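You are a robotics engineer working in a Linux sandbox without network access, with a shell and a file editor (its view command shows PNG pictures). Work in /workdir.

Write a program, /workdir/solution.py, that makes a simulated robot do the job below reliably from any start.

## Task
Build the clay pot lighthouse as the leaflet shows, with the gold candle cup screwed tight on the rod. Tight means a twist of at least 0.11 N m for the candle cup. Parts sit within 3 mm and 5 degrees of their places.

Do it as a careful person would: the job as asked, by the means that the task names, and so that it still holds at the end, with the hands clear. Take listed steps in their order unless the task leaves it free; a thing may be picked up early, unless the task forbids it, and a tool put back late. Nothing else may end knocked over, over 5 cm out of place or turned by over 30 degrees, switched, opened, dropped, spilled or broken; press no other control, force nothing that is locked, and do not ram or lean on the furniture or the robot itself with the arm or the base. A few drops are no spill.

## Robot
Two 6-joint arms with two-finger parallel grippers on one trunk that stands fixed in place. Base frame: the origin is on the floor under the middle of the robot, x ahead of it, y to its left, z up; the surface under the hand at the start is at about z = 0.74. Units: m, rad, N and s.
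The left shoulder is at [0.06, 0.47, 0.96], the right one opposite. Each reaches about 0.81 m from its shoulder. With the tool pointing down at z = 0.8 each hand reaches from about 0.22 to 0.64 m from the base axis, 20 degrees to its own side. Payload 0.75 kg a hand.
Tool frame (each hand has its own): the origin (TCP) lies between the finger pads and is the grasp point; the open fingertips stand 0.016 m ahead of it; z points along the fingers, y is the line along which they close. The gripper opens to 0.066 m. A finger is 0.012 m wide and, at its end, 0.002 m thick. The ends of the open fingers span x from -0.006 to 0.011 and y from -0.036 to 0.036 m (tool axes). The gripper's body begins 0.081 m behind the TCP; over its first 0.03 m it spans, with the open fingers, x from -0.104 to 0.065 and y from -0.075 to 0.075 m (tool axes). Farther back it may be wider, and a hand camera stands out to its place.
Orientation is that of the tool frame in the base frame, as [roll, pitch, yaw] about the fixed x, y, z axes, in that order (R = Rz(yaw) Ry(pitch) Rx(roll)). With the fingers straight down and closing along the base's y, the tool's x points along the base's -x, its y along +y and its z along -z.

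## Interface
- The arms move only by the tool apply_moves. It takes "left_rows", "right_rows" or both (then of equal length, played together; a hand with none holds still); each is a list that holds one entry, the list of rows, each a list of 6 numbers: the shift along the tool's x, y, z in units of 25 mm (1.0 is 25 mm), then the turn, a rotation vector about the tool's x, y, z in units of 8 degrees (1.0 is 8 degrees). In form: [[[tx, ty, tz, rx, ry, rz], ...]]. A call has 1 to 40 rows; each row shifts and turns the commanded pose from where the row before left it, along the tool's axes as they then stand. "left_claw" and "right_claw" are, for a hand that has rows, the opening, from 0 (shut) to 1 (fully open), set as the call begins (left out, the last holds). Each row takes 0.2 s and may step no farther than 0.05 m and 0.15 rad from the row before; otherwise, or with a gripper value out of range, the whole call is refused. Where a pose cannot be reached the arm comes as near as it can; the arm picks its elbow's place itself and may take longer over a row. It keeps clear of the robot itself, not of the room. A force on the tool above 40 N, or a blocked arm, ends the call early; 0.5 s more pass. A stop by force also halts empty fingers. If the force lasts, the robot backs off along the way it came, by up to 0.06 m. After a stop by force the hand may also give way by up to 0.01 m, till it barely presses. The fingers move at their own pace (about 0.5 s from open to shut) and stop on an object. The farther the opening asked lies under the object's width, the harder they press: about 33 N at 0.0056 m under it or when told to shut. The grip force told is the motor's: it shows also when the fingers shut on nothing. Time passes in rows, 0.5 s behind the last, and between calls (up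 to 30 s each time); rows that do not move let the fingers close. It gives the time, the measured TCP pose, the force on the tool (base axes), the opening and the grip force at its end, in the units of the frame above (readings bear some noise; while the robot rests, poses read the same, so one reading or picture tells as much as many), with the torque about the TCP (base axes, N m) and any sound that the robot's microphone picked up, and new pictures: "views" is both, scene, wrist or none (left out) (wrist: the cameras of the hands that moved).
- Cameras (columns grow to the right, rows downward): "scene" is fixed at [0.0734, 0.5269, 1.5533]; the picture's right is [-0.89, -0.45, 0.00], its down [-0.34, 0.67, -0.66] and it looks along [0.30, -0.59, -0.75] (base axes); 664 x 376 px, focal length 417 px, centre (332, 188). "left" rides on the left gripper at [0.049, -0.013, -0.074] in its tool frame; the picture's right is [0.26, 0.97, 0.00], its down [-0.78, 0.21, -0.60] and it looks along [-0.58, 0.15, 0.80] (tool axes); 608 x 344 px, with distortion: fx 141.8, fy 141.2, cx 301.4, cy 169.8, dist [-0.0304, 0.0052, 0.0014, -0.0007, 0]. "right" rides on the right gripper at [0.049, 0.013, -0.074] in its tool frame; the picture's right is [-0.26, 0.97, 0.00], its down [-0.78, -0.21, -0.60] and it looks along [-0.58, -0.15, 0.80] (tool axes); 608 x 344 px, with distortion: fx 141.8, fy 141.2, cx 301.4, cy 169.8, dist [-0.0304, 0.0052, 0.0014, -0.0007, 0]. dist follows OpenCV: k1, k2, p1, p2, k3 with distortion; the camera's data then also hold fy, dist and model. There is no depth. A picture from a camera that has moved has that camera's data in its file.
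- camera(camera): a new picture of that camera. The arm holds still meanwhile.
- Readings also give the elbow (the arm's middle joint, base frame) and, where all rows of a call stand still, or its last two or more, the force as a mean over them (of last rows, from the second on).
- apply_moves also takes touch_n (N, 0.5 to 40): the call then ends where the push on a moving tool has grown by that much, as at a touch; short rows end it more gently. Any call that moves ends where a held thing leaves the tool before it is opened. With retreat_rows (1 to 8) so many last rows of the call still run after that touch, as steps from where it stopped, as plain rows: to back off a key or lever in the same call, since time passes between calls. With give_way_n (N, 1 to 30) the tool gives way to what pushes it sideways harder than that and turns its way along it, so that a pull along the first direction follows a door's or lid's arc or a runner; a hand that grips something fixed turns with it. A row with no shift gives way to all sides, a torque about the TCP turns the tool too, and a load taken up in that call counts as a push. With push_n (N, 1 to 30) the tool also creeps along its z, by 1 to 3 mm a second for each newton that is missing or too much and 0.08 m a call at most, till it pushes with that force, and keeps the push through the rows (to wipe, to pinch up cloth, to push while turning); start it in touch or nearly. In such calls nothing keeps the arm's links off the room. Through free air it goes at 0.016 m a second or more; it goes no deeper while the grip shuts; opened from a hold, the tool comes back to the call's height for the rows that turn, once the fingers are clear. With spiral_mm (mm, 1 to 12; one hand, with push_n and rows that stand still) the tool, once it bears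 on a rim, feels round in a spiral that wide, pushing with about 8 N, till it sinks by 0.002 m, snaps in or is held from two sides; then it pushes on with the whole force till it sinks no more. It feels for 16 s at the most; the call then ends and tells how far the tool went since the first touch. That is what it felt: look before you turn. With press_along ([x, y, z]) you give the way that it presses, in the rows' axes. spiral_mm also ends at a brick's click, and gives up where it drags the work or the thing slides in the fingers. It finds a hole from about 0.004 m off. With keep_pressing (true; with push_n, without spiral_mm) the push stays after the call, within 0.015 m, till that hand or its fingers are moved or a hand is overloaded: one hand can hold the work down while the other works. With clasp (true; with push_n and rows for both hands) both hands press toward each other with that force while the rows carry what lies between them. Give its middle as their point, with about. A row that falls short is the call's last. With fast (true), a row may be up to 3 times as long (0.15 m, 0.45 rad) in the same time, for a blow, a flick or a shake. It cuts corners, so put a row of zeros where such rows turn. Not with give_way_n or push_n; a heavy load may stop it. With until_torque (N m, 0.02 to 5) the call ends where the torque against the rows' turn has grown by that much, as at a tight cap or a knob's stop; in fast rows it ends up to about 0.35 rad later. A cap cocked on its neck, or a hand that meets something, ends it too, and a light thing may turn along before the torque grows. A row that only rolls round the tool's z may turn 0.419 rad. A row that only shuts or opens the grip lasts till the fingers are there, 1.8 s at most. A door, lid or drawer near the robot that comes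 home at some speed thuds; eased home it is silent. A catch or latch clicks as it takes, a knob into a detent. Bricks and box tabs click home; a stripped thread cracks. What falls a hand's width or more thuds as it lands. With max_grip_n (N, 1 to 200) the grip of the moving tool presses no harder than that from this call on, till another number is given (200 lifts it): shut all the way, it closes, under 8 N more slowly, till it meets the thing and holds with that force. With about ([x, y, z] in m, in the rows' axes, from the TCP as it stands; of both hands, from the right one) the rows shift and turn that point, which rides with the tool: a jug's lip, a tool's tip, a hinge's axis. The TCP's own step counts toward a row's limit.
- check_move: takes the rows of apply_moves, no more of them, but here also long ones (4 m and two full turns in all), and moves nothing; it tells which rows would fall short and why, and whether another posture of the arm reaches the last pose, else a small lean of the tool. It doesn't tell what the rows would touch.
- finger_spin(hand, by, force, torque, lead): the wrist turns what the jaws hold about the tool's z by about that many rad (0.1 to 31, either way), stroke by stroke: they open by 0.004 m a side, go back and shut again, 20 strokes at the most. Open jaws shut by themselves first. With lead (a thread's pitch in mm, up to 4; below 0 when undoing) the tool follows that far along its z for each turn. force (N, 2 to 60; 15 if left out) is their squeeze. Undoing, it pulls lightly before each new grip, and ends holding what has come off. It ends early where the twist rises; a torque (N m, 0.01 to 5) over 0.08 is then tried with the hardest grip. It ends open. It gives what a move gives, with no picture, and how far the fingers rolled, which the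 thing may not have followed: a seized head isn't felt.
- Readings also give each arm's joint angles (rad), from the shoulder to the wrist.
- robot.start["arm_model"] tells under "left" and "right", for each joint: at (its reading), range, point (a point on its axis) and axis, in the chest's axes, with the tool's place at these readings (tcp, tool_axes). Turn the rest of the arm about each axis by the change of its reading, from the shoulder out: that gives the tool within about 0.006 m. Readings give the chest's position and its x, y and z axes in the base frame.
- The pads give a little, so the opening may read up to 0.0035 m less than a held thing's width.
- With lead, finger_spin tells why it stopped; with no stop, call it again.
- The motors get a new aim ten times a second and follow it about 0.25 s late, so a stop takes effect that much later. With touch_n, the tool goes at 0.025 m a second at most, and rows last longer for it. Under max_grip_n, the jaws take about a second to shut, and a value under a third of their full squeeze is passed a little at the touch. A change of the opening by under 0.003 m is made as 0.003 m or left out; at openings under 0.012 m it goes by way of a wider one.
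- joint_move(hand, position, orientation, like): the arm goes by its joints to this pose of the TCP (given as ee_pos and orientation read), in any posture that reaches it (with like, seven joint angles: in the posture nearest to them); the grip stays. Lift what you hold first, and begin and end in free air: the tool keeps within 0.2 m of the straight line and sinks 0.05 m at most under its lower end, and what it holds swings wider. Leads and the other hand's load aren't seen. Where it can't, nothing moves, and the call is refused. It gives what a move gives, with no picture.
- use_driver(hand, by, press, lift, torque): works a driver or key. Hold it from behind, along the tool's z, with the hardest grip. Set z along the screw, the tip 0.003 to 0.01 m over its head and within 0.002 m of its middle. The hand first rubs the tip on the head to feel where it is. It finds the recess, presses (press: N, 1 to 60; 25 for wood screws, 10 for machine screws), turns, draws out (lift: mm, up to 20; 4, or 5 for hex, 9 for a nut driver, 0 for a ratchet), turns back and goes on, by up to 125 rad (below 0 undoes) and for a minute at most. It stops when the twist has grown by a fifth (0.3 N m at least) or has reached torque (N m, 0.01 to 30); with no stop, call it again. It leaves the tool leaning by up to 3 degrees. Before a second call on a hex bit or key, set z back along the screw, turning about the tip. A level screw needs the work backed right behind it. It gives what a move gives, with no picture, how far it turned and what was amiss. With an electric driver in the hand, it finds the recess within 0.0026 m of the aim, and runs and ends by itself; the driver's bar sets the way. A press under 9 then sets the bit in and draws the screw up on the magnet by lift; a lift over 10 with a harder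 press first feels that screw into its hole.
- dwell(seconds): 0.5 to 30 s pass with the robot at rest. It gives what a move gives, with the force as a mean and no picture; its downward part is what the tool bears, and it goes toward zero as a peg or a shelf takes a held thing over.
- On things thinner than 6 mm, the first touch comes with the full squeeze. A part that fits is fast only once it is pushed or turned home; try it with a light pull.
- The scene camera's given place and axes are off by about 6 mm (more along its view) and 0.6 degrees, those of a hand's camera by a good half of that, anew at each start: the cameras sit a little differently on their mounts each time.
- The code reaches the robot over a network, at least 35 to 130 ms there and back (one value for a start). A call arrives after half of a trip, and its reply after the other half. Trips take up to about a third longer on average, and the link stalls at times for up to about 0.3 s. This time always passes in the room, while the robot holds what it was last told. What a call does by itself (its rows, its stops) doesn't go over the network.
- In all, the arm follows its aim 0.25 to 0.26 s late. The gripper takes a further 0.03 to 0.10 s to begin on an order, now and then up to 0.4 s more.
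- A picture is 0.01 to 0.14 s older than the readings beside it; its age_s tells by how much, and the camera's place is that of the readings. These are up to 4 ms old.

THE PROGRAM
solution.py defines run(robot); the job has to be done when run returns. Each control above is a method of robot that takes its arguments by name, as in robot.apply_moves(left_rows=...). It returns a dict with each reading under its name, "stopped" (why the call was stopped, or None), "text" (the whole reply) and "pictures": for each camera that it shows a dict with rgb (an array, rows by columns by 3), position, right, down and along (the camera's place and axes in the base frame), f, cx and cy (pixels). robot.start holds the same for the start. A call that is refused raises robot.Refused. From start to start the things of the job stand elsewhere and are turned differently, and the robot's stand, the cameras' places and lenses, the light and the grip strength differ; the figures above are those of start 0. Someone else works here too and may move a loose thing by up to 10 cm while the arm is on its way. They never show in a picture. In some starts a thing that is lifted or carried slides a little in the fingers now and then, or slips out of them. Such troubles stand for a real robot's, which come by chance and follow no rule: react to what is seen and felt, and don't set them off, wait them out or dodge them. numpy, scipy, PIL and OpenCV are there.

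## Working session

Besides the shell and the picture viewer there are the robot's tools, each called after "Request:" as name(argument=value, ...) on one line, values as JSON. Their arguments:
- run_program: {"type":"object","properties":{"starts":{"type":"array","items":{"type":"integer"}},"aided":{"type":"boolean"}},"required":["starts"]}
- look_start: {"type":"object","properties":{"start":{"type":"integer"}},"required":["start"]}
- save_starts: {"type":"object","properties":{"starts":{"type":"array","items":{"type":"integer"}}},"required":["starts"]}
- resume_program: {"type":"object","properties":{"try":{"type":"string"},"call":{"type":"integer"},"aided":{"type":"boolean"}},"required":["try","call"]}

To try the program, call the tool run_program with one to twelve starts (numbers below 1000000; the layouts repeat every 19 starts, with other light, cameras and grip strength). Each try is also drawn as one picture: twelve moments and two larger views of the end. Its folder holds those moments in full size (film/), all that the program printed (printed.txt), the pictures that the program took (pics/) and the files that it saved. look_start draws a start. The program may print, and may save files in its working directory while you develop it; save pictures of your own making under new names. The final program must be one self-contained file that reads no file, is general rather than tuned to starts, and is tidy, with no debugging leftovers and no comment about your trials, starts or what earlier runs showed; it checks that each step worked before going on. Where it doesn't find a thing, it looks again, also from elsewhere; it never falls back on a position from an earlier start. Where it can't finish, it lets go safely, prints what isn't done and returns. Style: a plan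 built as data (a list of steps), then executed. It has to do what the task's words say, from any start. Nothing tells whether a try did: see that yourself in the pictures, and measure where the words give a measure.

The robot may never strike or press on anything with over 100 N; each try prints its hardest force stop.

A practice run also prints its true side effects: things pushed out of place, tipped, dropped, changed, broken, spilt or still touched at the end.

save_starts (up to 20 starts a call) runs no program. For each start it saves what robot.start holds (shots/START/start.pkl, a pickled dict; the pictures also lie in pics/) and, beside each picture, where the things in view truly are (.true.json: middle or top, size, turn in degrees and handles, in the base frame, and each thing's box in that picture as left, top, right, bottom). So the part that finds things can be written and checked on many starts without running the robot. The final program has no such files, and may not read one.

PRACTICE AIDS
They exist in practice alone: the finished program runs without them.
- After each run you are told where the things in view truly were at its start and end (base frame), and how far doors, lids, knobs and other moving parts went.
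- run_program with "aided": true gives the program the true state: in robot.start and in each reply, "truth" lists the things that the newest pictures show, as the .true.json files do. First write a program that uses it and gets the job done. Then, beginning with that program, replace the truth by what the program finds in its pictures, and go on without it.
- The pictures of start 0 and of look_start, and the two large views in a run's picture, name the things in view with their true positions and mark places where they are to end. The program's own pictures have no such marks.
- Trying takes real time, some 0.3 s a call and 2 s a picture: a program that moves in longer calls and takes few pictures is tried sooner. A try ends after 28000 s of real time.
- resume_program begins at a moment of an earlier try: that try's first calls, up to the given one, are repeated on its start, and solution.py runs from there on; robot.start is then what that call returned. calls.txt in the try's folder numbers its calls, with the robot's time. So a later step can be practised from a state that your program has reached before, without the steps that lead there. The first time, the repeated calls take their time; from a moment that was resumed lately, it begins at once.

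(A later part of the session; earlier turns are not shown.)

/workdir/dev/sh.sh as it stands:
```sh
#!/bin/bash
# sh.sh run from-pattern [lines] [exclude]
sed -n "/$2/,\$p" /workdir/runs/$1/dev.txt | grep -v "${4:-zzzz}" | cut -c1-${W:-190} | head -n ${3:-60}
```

```bash
cd /workdir; for k in 3 4; do echo "--- $k"; dev/sh.sh 022_start$k "== 7" 44 "look\|trim" | sed 's/  */ /g' | grep -v "^ release\|^ dip\|vs base" | cut -c1-230 | head -30; done
```

```text
--- 3
== 7 screw the cup tight @328 t=454.0
 turn a @345 q6 -2.65 M 0.01 F [1.2, -2.0, 0.0] w 0.0425 tip [0.7 0.9 168.9] tilt 0.6 est 158.5 | cup 55.0 0.907 0 base 63.0 [0.404, 0.089] 0
 turn b @347 q6 2.65 M 0.04 F [1.2, -2.9, 14.2] w 0.0425 tip [2.1 -0.1 165.2] tilt 1.9 est 158.5 | cup 111.0 0.906 0 base 62.0 [0.406, 0.089] 0
 turn a @360 q6 -2.65 M -0.01 F [5.2, -6.9, 2.5] w 0.0422 tip [0.7 0.8 167.4] tilt 0.1 est 157.4 | cup 111.0 0.906 0 base 62.0 [0.406, 0.089] 0
 turn b @362 q6 2.65 M 0.05 F [-0.2, -0.1, 12.7] w 0.0418 tip [1.4 0.0 164.3] tilt 1.7 est 157.4 | cup 168.0 0.905 0 base 62.0 [0.406, 0.089] 0
 turn a @379 q6 -2.64 M -0.03 F [4.5, -4.0, 0.8] w 0.0425 tip [0.7 0.6 168.5] tilt 0.6 est 156.3 | cup 168.0 0.905 0 base 62.0 [0.406, 0.089] 0
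 turn b @381 q6 2.65 M 0.02 F [1.0, -1.5, 14.9] w 0.0425 tip [1.3 -0.2 165.3] tilt 2.0 est 156.3 | cup -136.0 0.904 0 base 62.0 [0.406, 0.089] 0
 turn a @394 q6 -2.65 M 0.00 F [2.3, -2.6, 0.2] w 0.0422 tip [0.3 1.0 166.2] tilt 0.3 est 155.5 | cup -136.0 0.904 0 base 62.0 [0.406, 0.089] 0
 turn b @396 q6 2.65 M 0.03 F [-0.8, 0.1, 12.2] w 0.0422 tip [0.7 0.5 163.3] tilt 1.5 est 155.5 | cup -80.0 0.904 0 base 62.0 [0.407, 0.089] 0
 turn a @408 q6 -2.65 M 0.01 F [-2.0, 2.5, -0.3] w 0.0425 tip [0.5 1.0 168.7] tilt 0.3 est 154.4 | cup -80.0 0.904 0 base 62.0 [0.406, 0.089] 0
 turn b @410 q6 2.65 M 0.06 F [-1.5, 1.7, 7.0] w 0.0425 tip [2.8 0.7 166.1] tilt 1.5 est 154.4 | cup -24.0 0.903 0 base 61.0 [0.408, 0.089] 0
 turn a @425 q6 -2.64 M 0.04 F [-2.7, 1.0, -0.2] w 0.0422 tip [0.8 1.7 169.6] tilt 0.9 est 153.6 | cup -24.0 0.903 0 base 61.0 [0.408, 0.089] 0
 turn b @427 q6 2.65 M 0.05 F [-0.6, -0.9, 15.9] w 0.0422 tip [1.4 0.5 165.8] tilt 2.1 est 153.6 | cup 32.0 0.902 0 base 61.0 [0.408, 0.088] 0
 turn a @440 q6 -2.66 M 0.04 F [5.6, -4.8, 2.2] w 0.0425 tip [1.0 1.7 166.8] tilt 0.2 est 152.7 | cup 32.0 0.902 0 base 61.0 [0.408, 0.088] 0
 turn b @442 q6 2.64 M 0.04 F [1.1, -2.6, 14.6] w 0.0425 tip [1.5 1.1 164.2] tilt 1.5 est 152.7 | cup 89.0 0.901 0 base 61.0 [0.409, 0.088] 0
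 turn a @453 q6 -2.65 M -0.01 F [3.9, -4.9, 1.4] w 0.0422 tip [0.3 1.2 168.1] tilt 0.2 est 151.8 | cup 89.0 0.901 0 base 61.0 [0.409, 0.088] 0
 # 454 apply_moves {'stopped': 'stopped in row 12 (left hand): the torque grew by the amount asked; the commanded pose is now the measured one', 'stopped in row 12 (left hand)': 'the torqu
 turn b @455 q6 -1.50 M -0.24 F [2.3, -2.3, 2.1] w 0.0422 tip [0.6 1.3 167.7] tilt 0.4 est 151.8 | cup 23.0 0.901 0 base 60.0 [0.409, 0.088] 0
 turn a @465 q6 -2.64 M -0.02 F [0.3, -0.1, 0.3] w 0.0422 tip [0.6 2.0 166.3] tilt 0.6 est 151.9 | cup 23.0 0.901 0 base 60.0 [0.409, 0.088] 0
 # 466 apply_moves {'stopped': 'stopped in row 6 (left hand): the torque grew by the amount asked; the commanded pose is now the measured one', 'stopped in row 6 (left hand)': 'the torque 
 turn b @467 q6 -2.58 M -0.26 F [1.9, -2.0, 0.4] w 0.0422 tip [1.2 1.4 166.1] tilt 1.2 est 151.9 | cup 19.0 0.901 0 base 57.0 [0.41, 0.088] 0
cup: 2.2 mm off the axis, +1.3 mm high, 4.3 degrees
 truth red[-1.0 0.0]z20t0 white[-1.0 1.0]z68t0 blue[-1.0 1.0]z108t0 saucer[-1.0 0.0]z148t0 cup[0.0 0.0]z152t0 | err bas3 red4 whi4 blu4 sau4 cup3 can3 tub4 roo3
== 8 put the candle in the cup @472 t=727.6
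 pick candle right lean 30 turn -115 score 1.60 @472
candle: 1.7 mm off the axis, +2.8 mm high, 1.0 degrees
!! put the candle in the cup: the candle does not sit at its place @514
 pick candle left lean 5 turn 0 score 1.91 @516
--- 4
== 7 screw the cup tight @247 t=354.8
 turn a @269 q6 -2.65 M -0.01 F [3.4, 4.4, 0.2] w 0.0426 tip [-1.0 -0.9 167.1] tilt 0.5 est 158.1 | cup 154.0 0.907 0 base -45.0 [0.371, -0.098] 0
 turn b @271 q6 2.65 M 0.01 F [3.7, 5.2, 13.3] w 0.0426 tip [-0.4 0.3 165.4] tilt 1.0 est 158.1 | cup -149.0 0.906 0 base -45.0 [0.371, -0.098] 0
 turn a @285 q6 -2.65 M -0.01 F [4.2, 5.2, 1.4] w 0.0421 tip [-1.1 -0.4 167.9] tilt 0.1 est 157.7 | cup -149.0 0.906 0 base -45.0 [0.371, -0.098] 0
 turn b @287 q6 2.65 M 0.03 F [-1.1, -0.1, 3.5] w 0.0421 tip [-1.1 0.2 166.4] tilt 0.9 est 157.7 | cup -92.0 0.905 0 base -45.0 [0.371, -0.097] 0
 turn a @302 q6 -2.65 M 0.02 F [3.2, 3.7, 0.4] w 0.0426 tip [-1.9 -0.4 167.4] tilt 0.5 est 156.8 | cup -92.0 0.905 0 base -45.0 [0.371, -0.097] 0
 turn b @304 q6 2.65 M 0.03 F [0.9, -0.6, 5.9] w 0.0419 tip [-1.1 -0.4 163.5] tilt 1.6 est 156.8 | cup -36.0 0.904 0 base -45.0 [0.371, -0.097] 0
 turn a @321 q6 -2.65 M 0.00 F [4.2, 5.5, 1.4] w 0.0421 tip [-1.3 -0.3 167.3] tilt 0.3 est 155.6 | cup -36.0 0.904 0 base -45.0 [0.371, -0.097] 0
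 turn b @323 q6 2.65 M -0.01 F [-1.1, -1.7, 3.6] w 0.0414 tip [-1.1 0.2 162.6] tilt 0.9 est 155.6 | cup 21.0 0.904 0 base -45.0 [0.372, -0.097] 0
 turn a @337 q6 -2.65 M 0.03 F [4.4, 5.5, 1.9] w 0.0426 tip [-1.4 -0.1 168.0] tilt 0.3 est 154.3 | cup 21.0 0.904 0 base -45.0 [0.372, -0.097] 0
 turn b @339 q6 2.65 M 0.09 F [0.2, -0.7, 10.3] w 0.0426 tip [-1.4 0.1 164.9] tilt 1.4 est 154.3 | cup 78.0 0.903 0 base -45.0 [0.372, -0.097] 0
 turn a @355 q6 -2.64 M 0.00 F [4.4, 5.0, 2.0] w 0.0421 tip [-2.0 -0.5 167.6] tilt 0.2 est 153.6 | cup 78.0 0.903 0 base -45.0 [0.372, -0.097] 0
 turn b @357 q6 2.65 M 0.05 F [2.7, 1.8, 14.0] w 0.0421 tip [-1.7 -0.4 163.0] tilt 1.2 est 153.6 | cup 135.0 0.902 0 base -45.0 [0.372, -0.097] 0
 turn a @373 q6 -2.64 M 0.01 F [4.5, 4.1, 2.2] w 0.0426 tip [-1.1 0.2 167.9] tilt 0.5 est 152.9 | cup 135.0 0.902 0 base -45.0 [0.372, -0.097] 0
 turn b @375 q6 2.66 M 0.04 F [2.5, 2.1, 5.3] w 0.0426 tip [-1.1 1.0 166.8] tilt 1.3 est 152.9 | cup -169.0 0.901 0 base -45.0 [0.372, -0.096] 0
 turn a @389 q6 -2.65 M 0.00 F [4.0, 5.8, 2.2] w 0.0421 tip [-2.0 -0.2 169.4] tilt 0.1 est 151.6 | cup -169.0 0.901 0 base -45.0 [0.372, -0.096] 0
 # 390 apply_moves {'stopped': 'stopped in row 19 (right hand): the torque grew by the amount asked; the commanded pose is now the measured one', 'stopped in row 19 (right hand)': 'the tor
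 turn b @391 q6 -0.64 M -0.20 F [-0.1, 1.9, 0.9] w 0.0421 tip [-1.7 0.3 167.3] tilt 1.4 est 151.6 | cup 76.0 0.901 0 base -51.0 [0.372, -0.097] 0
 turn a @404 q6 -2.65 M 0.03 F [4.1, 5.9, 1.4] w 0.0421 tip [-2.1 -0.1 168.6] tilt 1.4 est 151.6 | cup 76.0 0.901 0 base -51.0 [0.371, -0.097] 0
 # 405 apply_moves {'stopped': 'stopped in row 6 (right hand): the torque grew by the amount asked; the commanded pose is now the measured one', 'stopped in row 6 (right hand)': 'the torqu
 turn b @406 q6 -2.35 M -0.13 F [1.8, 2.2, 3.4] w 0.0421 tip [-1.1 -0.9 167.4] tilt 2.1 est 151.6 | cup 62.0 0.901 0 base -63.0 [0.372, -0.098] 0
cup: 2.5 mm off the axis, +2.5 mm high, 4.0 degrees
!! screw the cup tight: the cup does not sit at its place @411
 turn a @432 q6 -2.64 M 0.05 F [4.4, 5.2, 1.5] w 0.0426 tip [-2.0 -0.2 169.8] tilt 0.2 est 153.0 | cup 62.0 0.901 0 base -63.0 [0.372, -0.098] 0
 # 433 apply_moves {'stopped': 'stopped in row 8 (right hand): the torque grew by the amount asked; the commanded pose is now the measured one', 'stopped in row 8 (right hand)': 'the torqu
 turn b @434 q6 -2.25 M -0.07 F [-3.8, -4.4, -0.8] w 0.0416 tip [0.8 -1.0 167.5] tilt 1.1 est 153.0 | cup 61.0 0.901 0 base -65.0 [0.369, -0.099] 0
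 turn a @445 q6 -2.65 M 0.05 F [4.2, 4.8, 2.3] w 0.0423 tip [-0.8 0.6 169.1] tilt 0.9 est 153.1 | cup 61.0 0.901 0 base -65.0 [0.369, -0.099] 0
 # 446 apply_moves {'stopped': 'stopped in row 6 (right hand): the torque grew by the amount asked; the commanded pose is now the measured one', 'stopped in row 6 (right hand)': 'the torqu
 turn b @447 q6 -2.60 M -0.04 F [1.3, 1.0, 0.6] w 0.0412 tip [1.2 0.3 168.4] tilt 1.4 est 153.1 | cup 64.0 0.901 0 base -62.0 [0.366, -0.101] 0
cup: 3.6 mm off the axis, +1.1 mm high, 1.0 degrees
```

```bash
cd /workdir; dev/sh.sh 022_start3 "== 8" 32 | sed 's/  */ /g' | cut -c1-200; echo; dev/sh.sh 022_start7 "== 2" 60 | sed 's/  */ /g' | cut -c1-170 | sed 's/inhand.*//'
```

```text
== 8 put the candle in the cup @472 t=727.6
 pick candle right lean 30 turn -115 score 1.60 @472
 look 477 approach r:can+0.93/6
 trim 1x [1.3 0.2 2.5] -> [0.4 0.1 2.5]
 look 480 pick r:can+0.92/1
 trim 2x [4.1 5.3 3.9] -> [-0.1 0.5 -0.3]
 look 484 pick r:can+0.91/3
 look 487 check_hold r:can+0.99/0
 candle vs base est [-68.4 -380.2 -3.1] true [-68.0 -380.0 -1.0] tilt 15.7/18 inhand [7.9 -0.1 27.9] [-28.2 -0.7 -49.9] w 0.0371
 look 492 watch l:blu+1.00/10 l:sau+0.81/2 l:cup+0.88/4 l:whi+0.95/2 l:bas+0.91/9 l:roo+0.77/7 l:red+0.98/1 l:can+0.95/3 l:tub+0.94/0
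 candle vs base est [0.1 -2.5 141.2] true [-1.0 -1.0 141.0] tilt 0.1/1 inhand [8.1 -0.0 27.6] [-28.5 -0.7 -49.7] w 0.0371
 look 493 check_hold r:can+0.91/10 r:cup+0.95/7 r:tub+1.00/9 r:sau+0.99/5 r:blu+0.97/3 r:whi+0.94/0 r:bas+0.95/0 r:red+0.82/3 l:blu+0.98/3 l:sau+0.90/2 l:cup+0.95/1 l:whi+0.98/1 l:bas+0.87
 candle vs base est [-0.5 -1.5 141.1] true [-1.0 -1.0 141.0] tilt 1.1/1 inhand [8.5 -0.0 26.7] [-29.4 -0.8 -49.2] w 0.0371
 look 495 check_hold r:can+0.97/9 r:cup+0.97/2 r:sau+0.96/3 r:blu+1.00/2 r:whi+0.88/1 r:bas+0.91/0 r:red+0.93/1 l:blu+0.98/2 l:sau+0.84/2 l:cup+0.88/1 l:whi+0.96/1 l:bas+0.91/5 l:red+0.98/
 candle vs base est [1.8 -0.9 130.6] true [1.0 -1.0 130.0] tilt 1.1/1 inhand [8.7 -0.1 26.4] [-30.2 -0.5 -48.7] w 0.0371
 look 498 check_hold r:can+0.95/1 r:cup+0.87/2 r:sau+0.98/3 r:blu+0.98/2 r:whi+0.93/1 r:bas+0.89/2 r:red+0.85/1 l:blu+0.98/1 l:sau+0.90/1 l:cup+0.98/1 l:whi+0.98/0 l:bas+0.85/5 l:can+0.97/
 candle vs base est [0.5 -0.4 116.2] true [0.0 0.0 116.0] tilt 0.3/1 inhand [8.8 -0.1 26.3] [-30.2 -0.5 -48.7] w 0.0371
 trim 3x [-0.5 -0.0 0.0] -> [-0.3 -0.4 0.3]
 look 502 check_hold r:can+0.96/0 r:cup+0.87/1 r:sau+0.99/1 r:blu+0.98/1 r:whi+0.95/0 r:bas+0.89/1 r:red+0.88/1 l:blu+1.00/1 l:sau+0.88/1 l:cup+0.93/1 l:whi+0.98/0 l:bas+0.91/6 l:can+1.00/
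 candle vs base est [0.2 -0.1 115.9] true [-1.0 0.0 116.0] tilt 0.4/1 inhand [8.9 -0.1 26.2] [-30.2 -0.5 -48.7] w 0.0371
 dip True moved [-0.9 -0.6 -11.4] left -2.0 @506
 look 507 check_hold r:can+1.00/1 r:cup+0.78/2 r:sau+1.00/1 r:blu+1.00/1 r:whi+0.90/1 r:bas+0.85/1 r:red+0.85/2 l:blu+1.00/1 l:sau+0.91/0 l:cup+0.97/0 l:whi+0.98/0 l:bas+0.85/3 l:red+0.98/
 candle vs base est [-0.3 -0.5 104.5] true [-1.0 0.0 104.0] tilt 0.7/0 inhand [8.9 -0.1 26.2] [-30.5 -0.5 -48.5] w 0.0371
 dip False moved [0.5 0.6 -0.9] left 1.4 @510
 release candle foot 168.1 true [0.918, 0.951] @510
 look 514 check_seat l:blu+1.00/0 l:sau+0.88/0 l:cup+0.98/1 l:whi+0.98/0 l:bas+0.85/1 l:can+0.97/2 l:red+0.98/1 r:can+0.94/22 r:cup+0.79/3 r:sau+1.00/1 r:blu+1.00/1 r:whi+0.92/0 r:bas+0.99
candle: 1.7 mm off the axis, +2.8 mm high, 1.0 degrees
!! put the candle in the cup: the candle does not sit at its place @514
 pick candle left lean 5 turn 0 score 1.91 @516
 look 521 approach l:can+0.87/1 l:cup+0.86/11 l:tub+1.00/1 l:roo+0.65/2 l:sau+0.85/11 l:whi+0.97/1 l:bas+0.93/15 l:red+0.95/2
 trim 1x [0.7 -2.5 0.6] -> [0.7 0.0 1.4]
 look 524 pick l:can+0.89/1 l:cup+0.78/24 l:sau+0.69/23 l:blu+1.00/2 l:tub+0.97/1 l:roo+0.77/1 l:whi+0.94/1 l:bas+0.89/3 l:red+0.87/1

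== 2 put on the red pot @54 t=80.7
 pick red left lean 25 turn -70 score 1.64 @54
 look 57 approach l:roo+0.83/0 l:bas-0.31/0+0.91/4 l:can+0.91/2 l:tub+1.00/1 l:red+1.00/6
 pick red left lean 25 turn 115 score 1.71 @57
 look 60 approach l:blu+1.00/0 l:red+0.79/0
 pick red left lean 25 turn 70 score 1.63 @60
 look 63 approach l:red+0.90/7 l:blu+0.99/0
 trim 2x [3.4 -2.4 4.7] -> [0.2 1.0 0.3]
 look 67 pick l:red-0.49/0+0.93/2 l:blu+0.99/1
 trim 3x [1.8 -0.7 2.9] -> [-0.4 0.5 0.1]
 look 72 pick l:red+0.94/1
 look 75 check_hold l:red+1.00/1 l:blu+1.00/0
 red vs base est [-21.1 198.4 12.1] true [-20.0 198.0 12.0] tilt 1.2/1 
 look 80 watch r:bas+0.88/4 r:red+1.00/2 r:blu+1.00/2 r:can+0.90/3 r:tub+0.97/4
 red vs base est [1.0 -0.3 135.8] true [0.0 -2.0 135.0] tilt 0.6/1 
 look 81 check_hold l:red+1.00/0 l:roo+0.90/0 l:bas+0.97/5 l:cup+0.83/0 l:tub+1.00/2 r:bas+0.90/1 r:red+1.00/1 r:blu+1.00/0 r:can+0.94/0 r:tub+0.97/3
 red vs base est [0.7 -0.7 136.1] true [0.0 -2.0 135.0] tilt 0.7/1 
 look 83 check_hold l:red+0.98/0 l:bas+0.71/1 r:bas+0.89/1 r:red+0.99/5
 red vs base est [-1.2 1.7 71.5] true [-1.0 1.0 71.0] tilt 0.3/0 
 look 86 check_hold l:red+0.98/0 l:bas+0.76/2 r:bas+0.88/1 r:red+0.97/1
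 red vs base est [-1.2 1.9 59.7] true [-1.0 1.0 60.0] tilt 0.4/0 
 trim 2x [1.4 -1.6 0.0] -> [0.2 -0.3 0.7]
 look 89 check_hold l:red+1.00/0 l:bas+0.73/3 r:bas+0.89/1 r:red+1.00/1
 red vs base est [-0.4 0.8 58.6] true [0.0 0.0 58.0] tilt 0.1/1 
 trim 4x [0.8 -0.8 3.6] -> [-0.5 0.0 2.1]
 look 94 check_hold l:red+1.00/0 l:bas+0.69/4 r:bas+0.90/3 r:red+1.00/2
 red vs base est [1.0 -0.4 60.0] true [1.0 -1.0 60.0] tilt 0.8/1 
 dip True moved [-2.3 1.1 -11.5] left -2.7 @97
 look 98 check_hold l:red+0.99/1 l:bas+0.71/2 r:red+1.00/1 r:bas+0.85/1
 red vs base est [-2.0 0.9 48.4] true [-2.0 1.0 48.0] tilt 0.9/1 
 dip True moved [0.0 0.0 0.0] left -0.3 @101
 release red foot 20.2 true [0.769, 0.825] @101
 look 105 check_seat l:bas+0.77/9 l:red+0.94/0 r:bas+0.92/9 r:red+0.97/4
red: 2.7 mm off the axis, -0.9 mm high, 0.6 degrees
!! put on the red pot: the red does not sit at its place @105
 pick red left lean 25 turn -30 score 1.58 @107
 look 112 approach l:sau+0.71/5 l:bas+0.81/2 l:roo+1.00/2 l:red+0.91/16 l:cup+0.94/1 l:tub+0.92/5
 trim 1x [1.1 -2.5 2.9] -> [-1.0 -0.0 1.7]
 look 115 pick l:bas+0.84/10 l:red+0.89/8 l:sau+0.78/3 l:cup+0.92/2
 trim 4x [-0.4 1.5 -0.4] -> [0.6 -0.0 1.1]
 look 121 pick l:red+0.93/3
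 look 124 check_hold l:red+0.99/24 l:sau+0.75/1 l:bas+0.77/3 l:roo+0.95/3 l:cup+0.94/3 l:tub+0.90/2
 red vs base est [0.2 5.3 35.8] true [0.0 4.0 35.0] tilt 9.4/9 
!! put on the red pot: the left arm finds no way @124
!! put on the red pot: nowhere in sight: red @186
GAVE UP
```

```bash
cd /workdir; dev/sh.sh 022_start2 "== 7" 200 "look" | sed 's/  */ /g' | cut -c1-200 | head -50 | grep -v "^ trim 1x"
```

```text
== 7 screw the cup tight @310 t=449.4
 trim 4x [2.2 1.1 2.0] -> [0.2 0.1 -1.3]
 trim 4x [-0.1 -2.0 -9.3] -> [-0.4 -0.4 1.3]
 turn a @332 q6 -2.65 M -0.03 F [5.0, 5.6, 2.6] w 0.0425 tip [0.6 0.8 166.8] tilt 0.1 est 158.0 | cup 135.0 0.907 0 base -88.0 [0.419, -0.072] 0
 turn b @334 q6 2.65 M 0.03 F [-1.8, -4.1, 10.8] w 0.0406 tip [0.7 1.0 159.7] tilt 1.3 est 158.0 | cup -165.0 0.906 0 base -89.0 [0.419, -0.071] 0
 trim 5x [0.2 1.5 9.4] -> [0.3 -0.8 -1.2]
 trim 2x [0.3 1.2 -1.2] -> [0.4 -0.2 0.3]
 turn a @351 q6 -2.64 M 0.01 F [2.1, 3.1, -0.2] w 0.0425 tip [-1.7 -0.8 164.9] tilt 0.1 est 156.6 | cup -165.0 0.906 0 base -89.0 [0.419, -0.071] 0
 turn b @353 q6 2.65 M 0.06 F [0.8, -1.3, 5.8] w 0.0415 tip [0.0 -1.0 160.2] tilt 1.5 est 156.6 | cup -111.0 0.905 0 base -89.0 [0.419, -0.071] 0
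 trim 2x [0.3 2.1 9.7] -> [0.5 0.1 0.6]
 trim 3x [1.0 1.5 0.0] -> [-0.6 -0.6 -0.7]
 turn a @368 q6 -2.65 M -0.01 F [-0.4, 0.6, 0.5] w 0.0425 tip [-1.1 0.2 166.3] tilt 0.7 est 154.6 | cup -111.0 0.905 0 base -88.0 [0.419, -0.071] 0
 turn b @370 q6 2.65 M 0.04 F [-3.8, -3.7, 2.9] w 0.0415 tip [-0.0 0.4 160.1] tilt 2.1 est 154.6 | cup -51.0 0.904 0 base -88.0 [0.419, -0.071] 0
 turn a @380 q6 -2.64 M -0.01 F [-3.6, -3.4, -1.0] w 0.0425 tip [-1.9 -0.8 165.2] tilt 0.4 est 154.6 | cup -51.0 0.904 0 base -90.0 [0.419, -0.073] 0
 turn b @382 q6 2.65 M 0.03 F [-2.9, -1.4, 9.2] w 0.0394 tip [-1.0 0.2 154.2] tilt 1.5 est 154.6 | cup -2.0 0.904 0 base -91.0 [0.419, -0.071] 0
 # 392 apply_moves {'stopped': 'stopped in row 1 (right hand): the arm was blocked (hand on something outside); the commanded pose is now the measured one', 'stopped in row 1 (right hand)'
!! screw the cup tight: stopped in row 1 (right hand): the arm was blocked (hand on something outside); the commanded pose is now the measured one @392
 trim 8x [2.7 1.5 5.3] -> [1.3 1.4 5.3]
 # 414 apply_moves {'stopped': 'stopped in row 1 (right hand): the arm was blocked (hand on something outside); the commanded pose is now the measured one', 'stopped in row 1 (right hand)'
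!! screw the cup tight: stopped in row 1 (right hand): the arm was blocked (hand on something outside); the commanded pose is now the measured one @414
 # 433 apply_moves {'stopped': 'stopped in row 1 (right hand): the arm was blocked (hand on something outside); the commanded pose is now the measured one', 'stopped in row 1 (right hand)'
!! screw the cup tight: stopped in row 1 (right hand): the arm was blocked (hand on something outside); the commanded pose is now the measured one @433
GAVE UP
```

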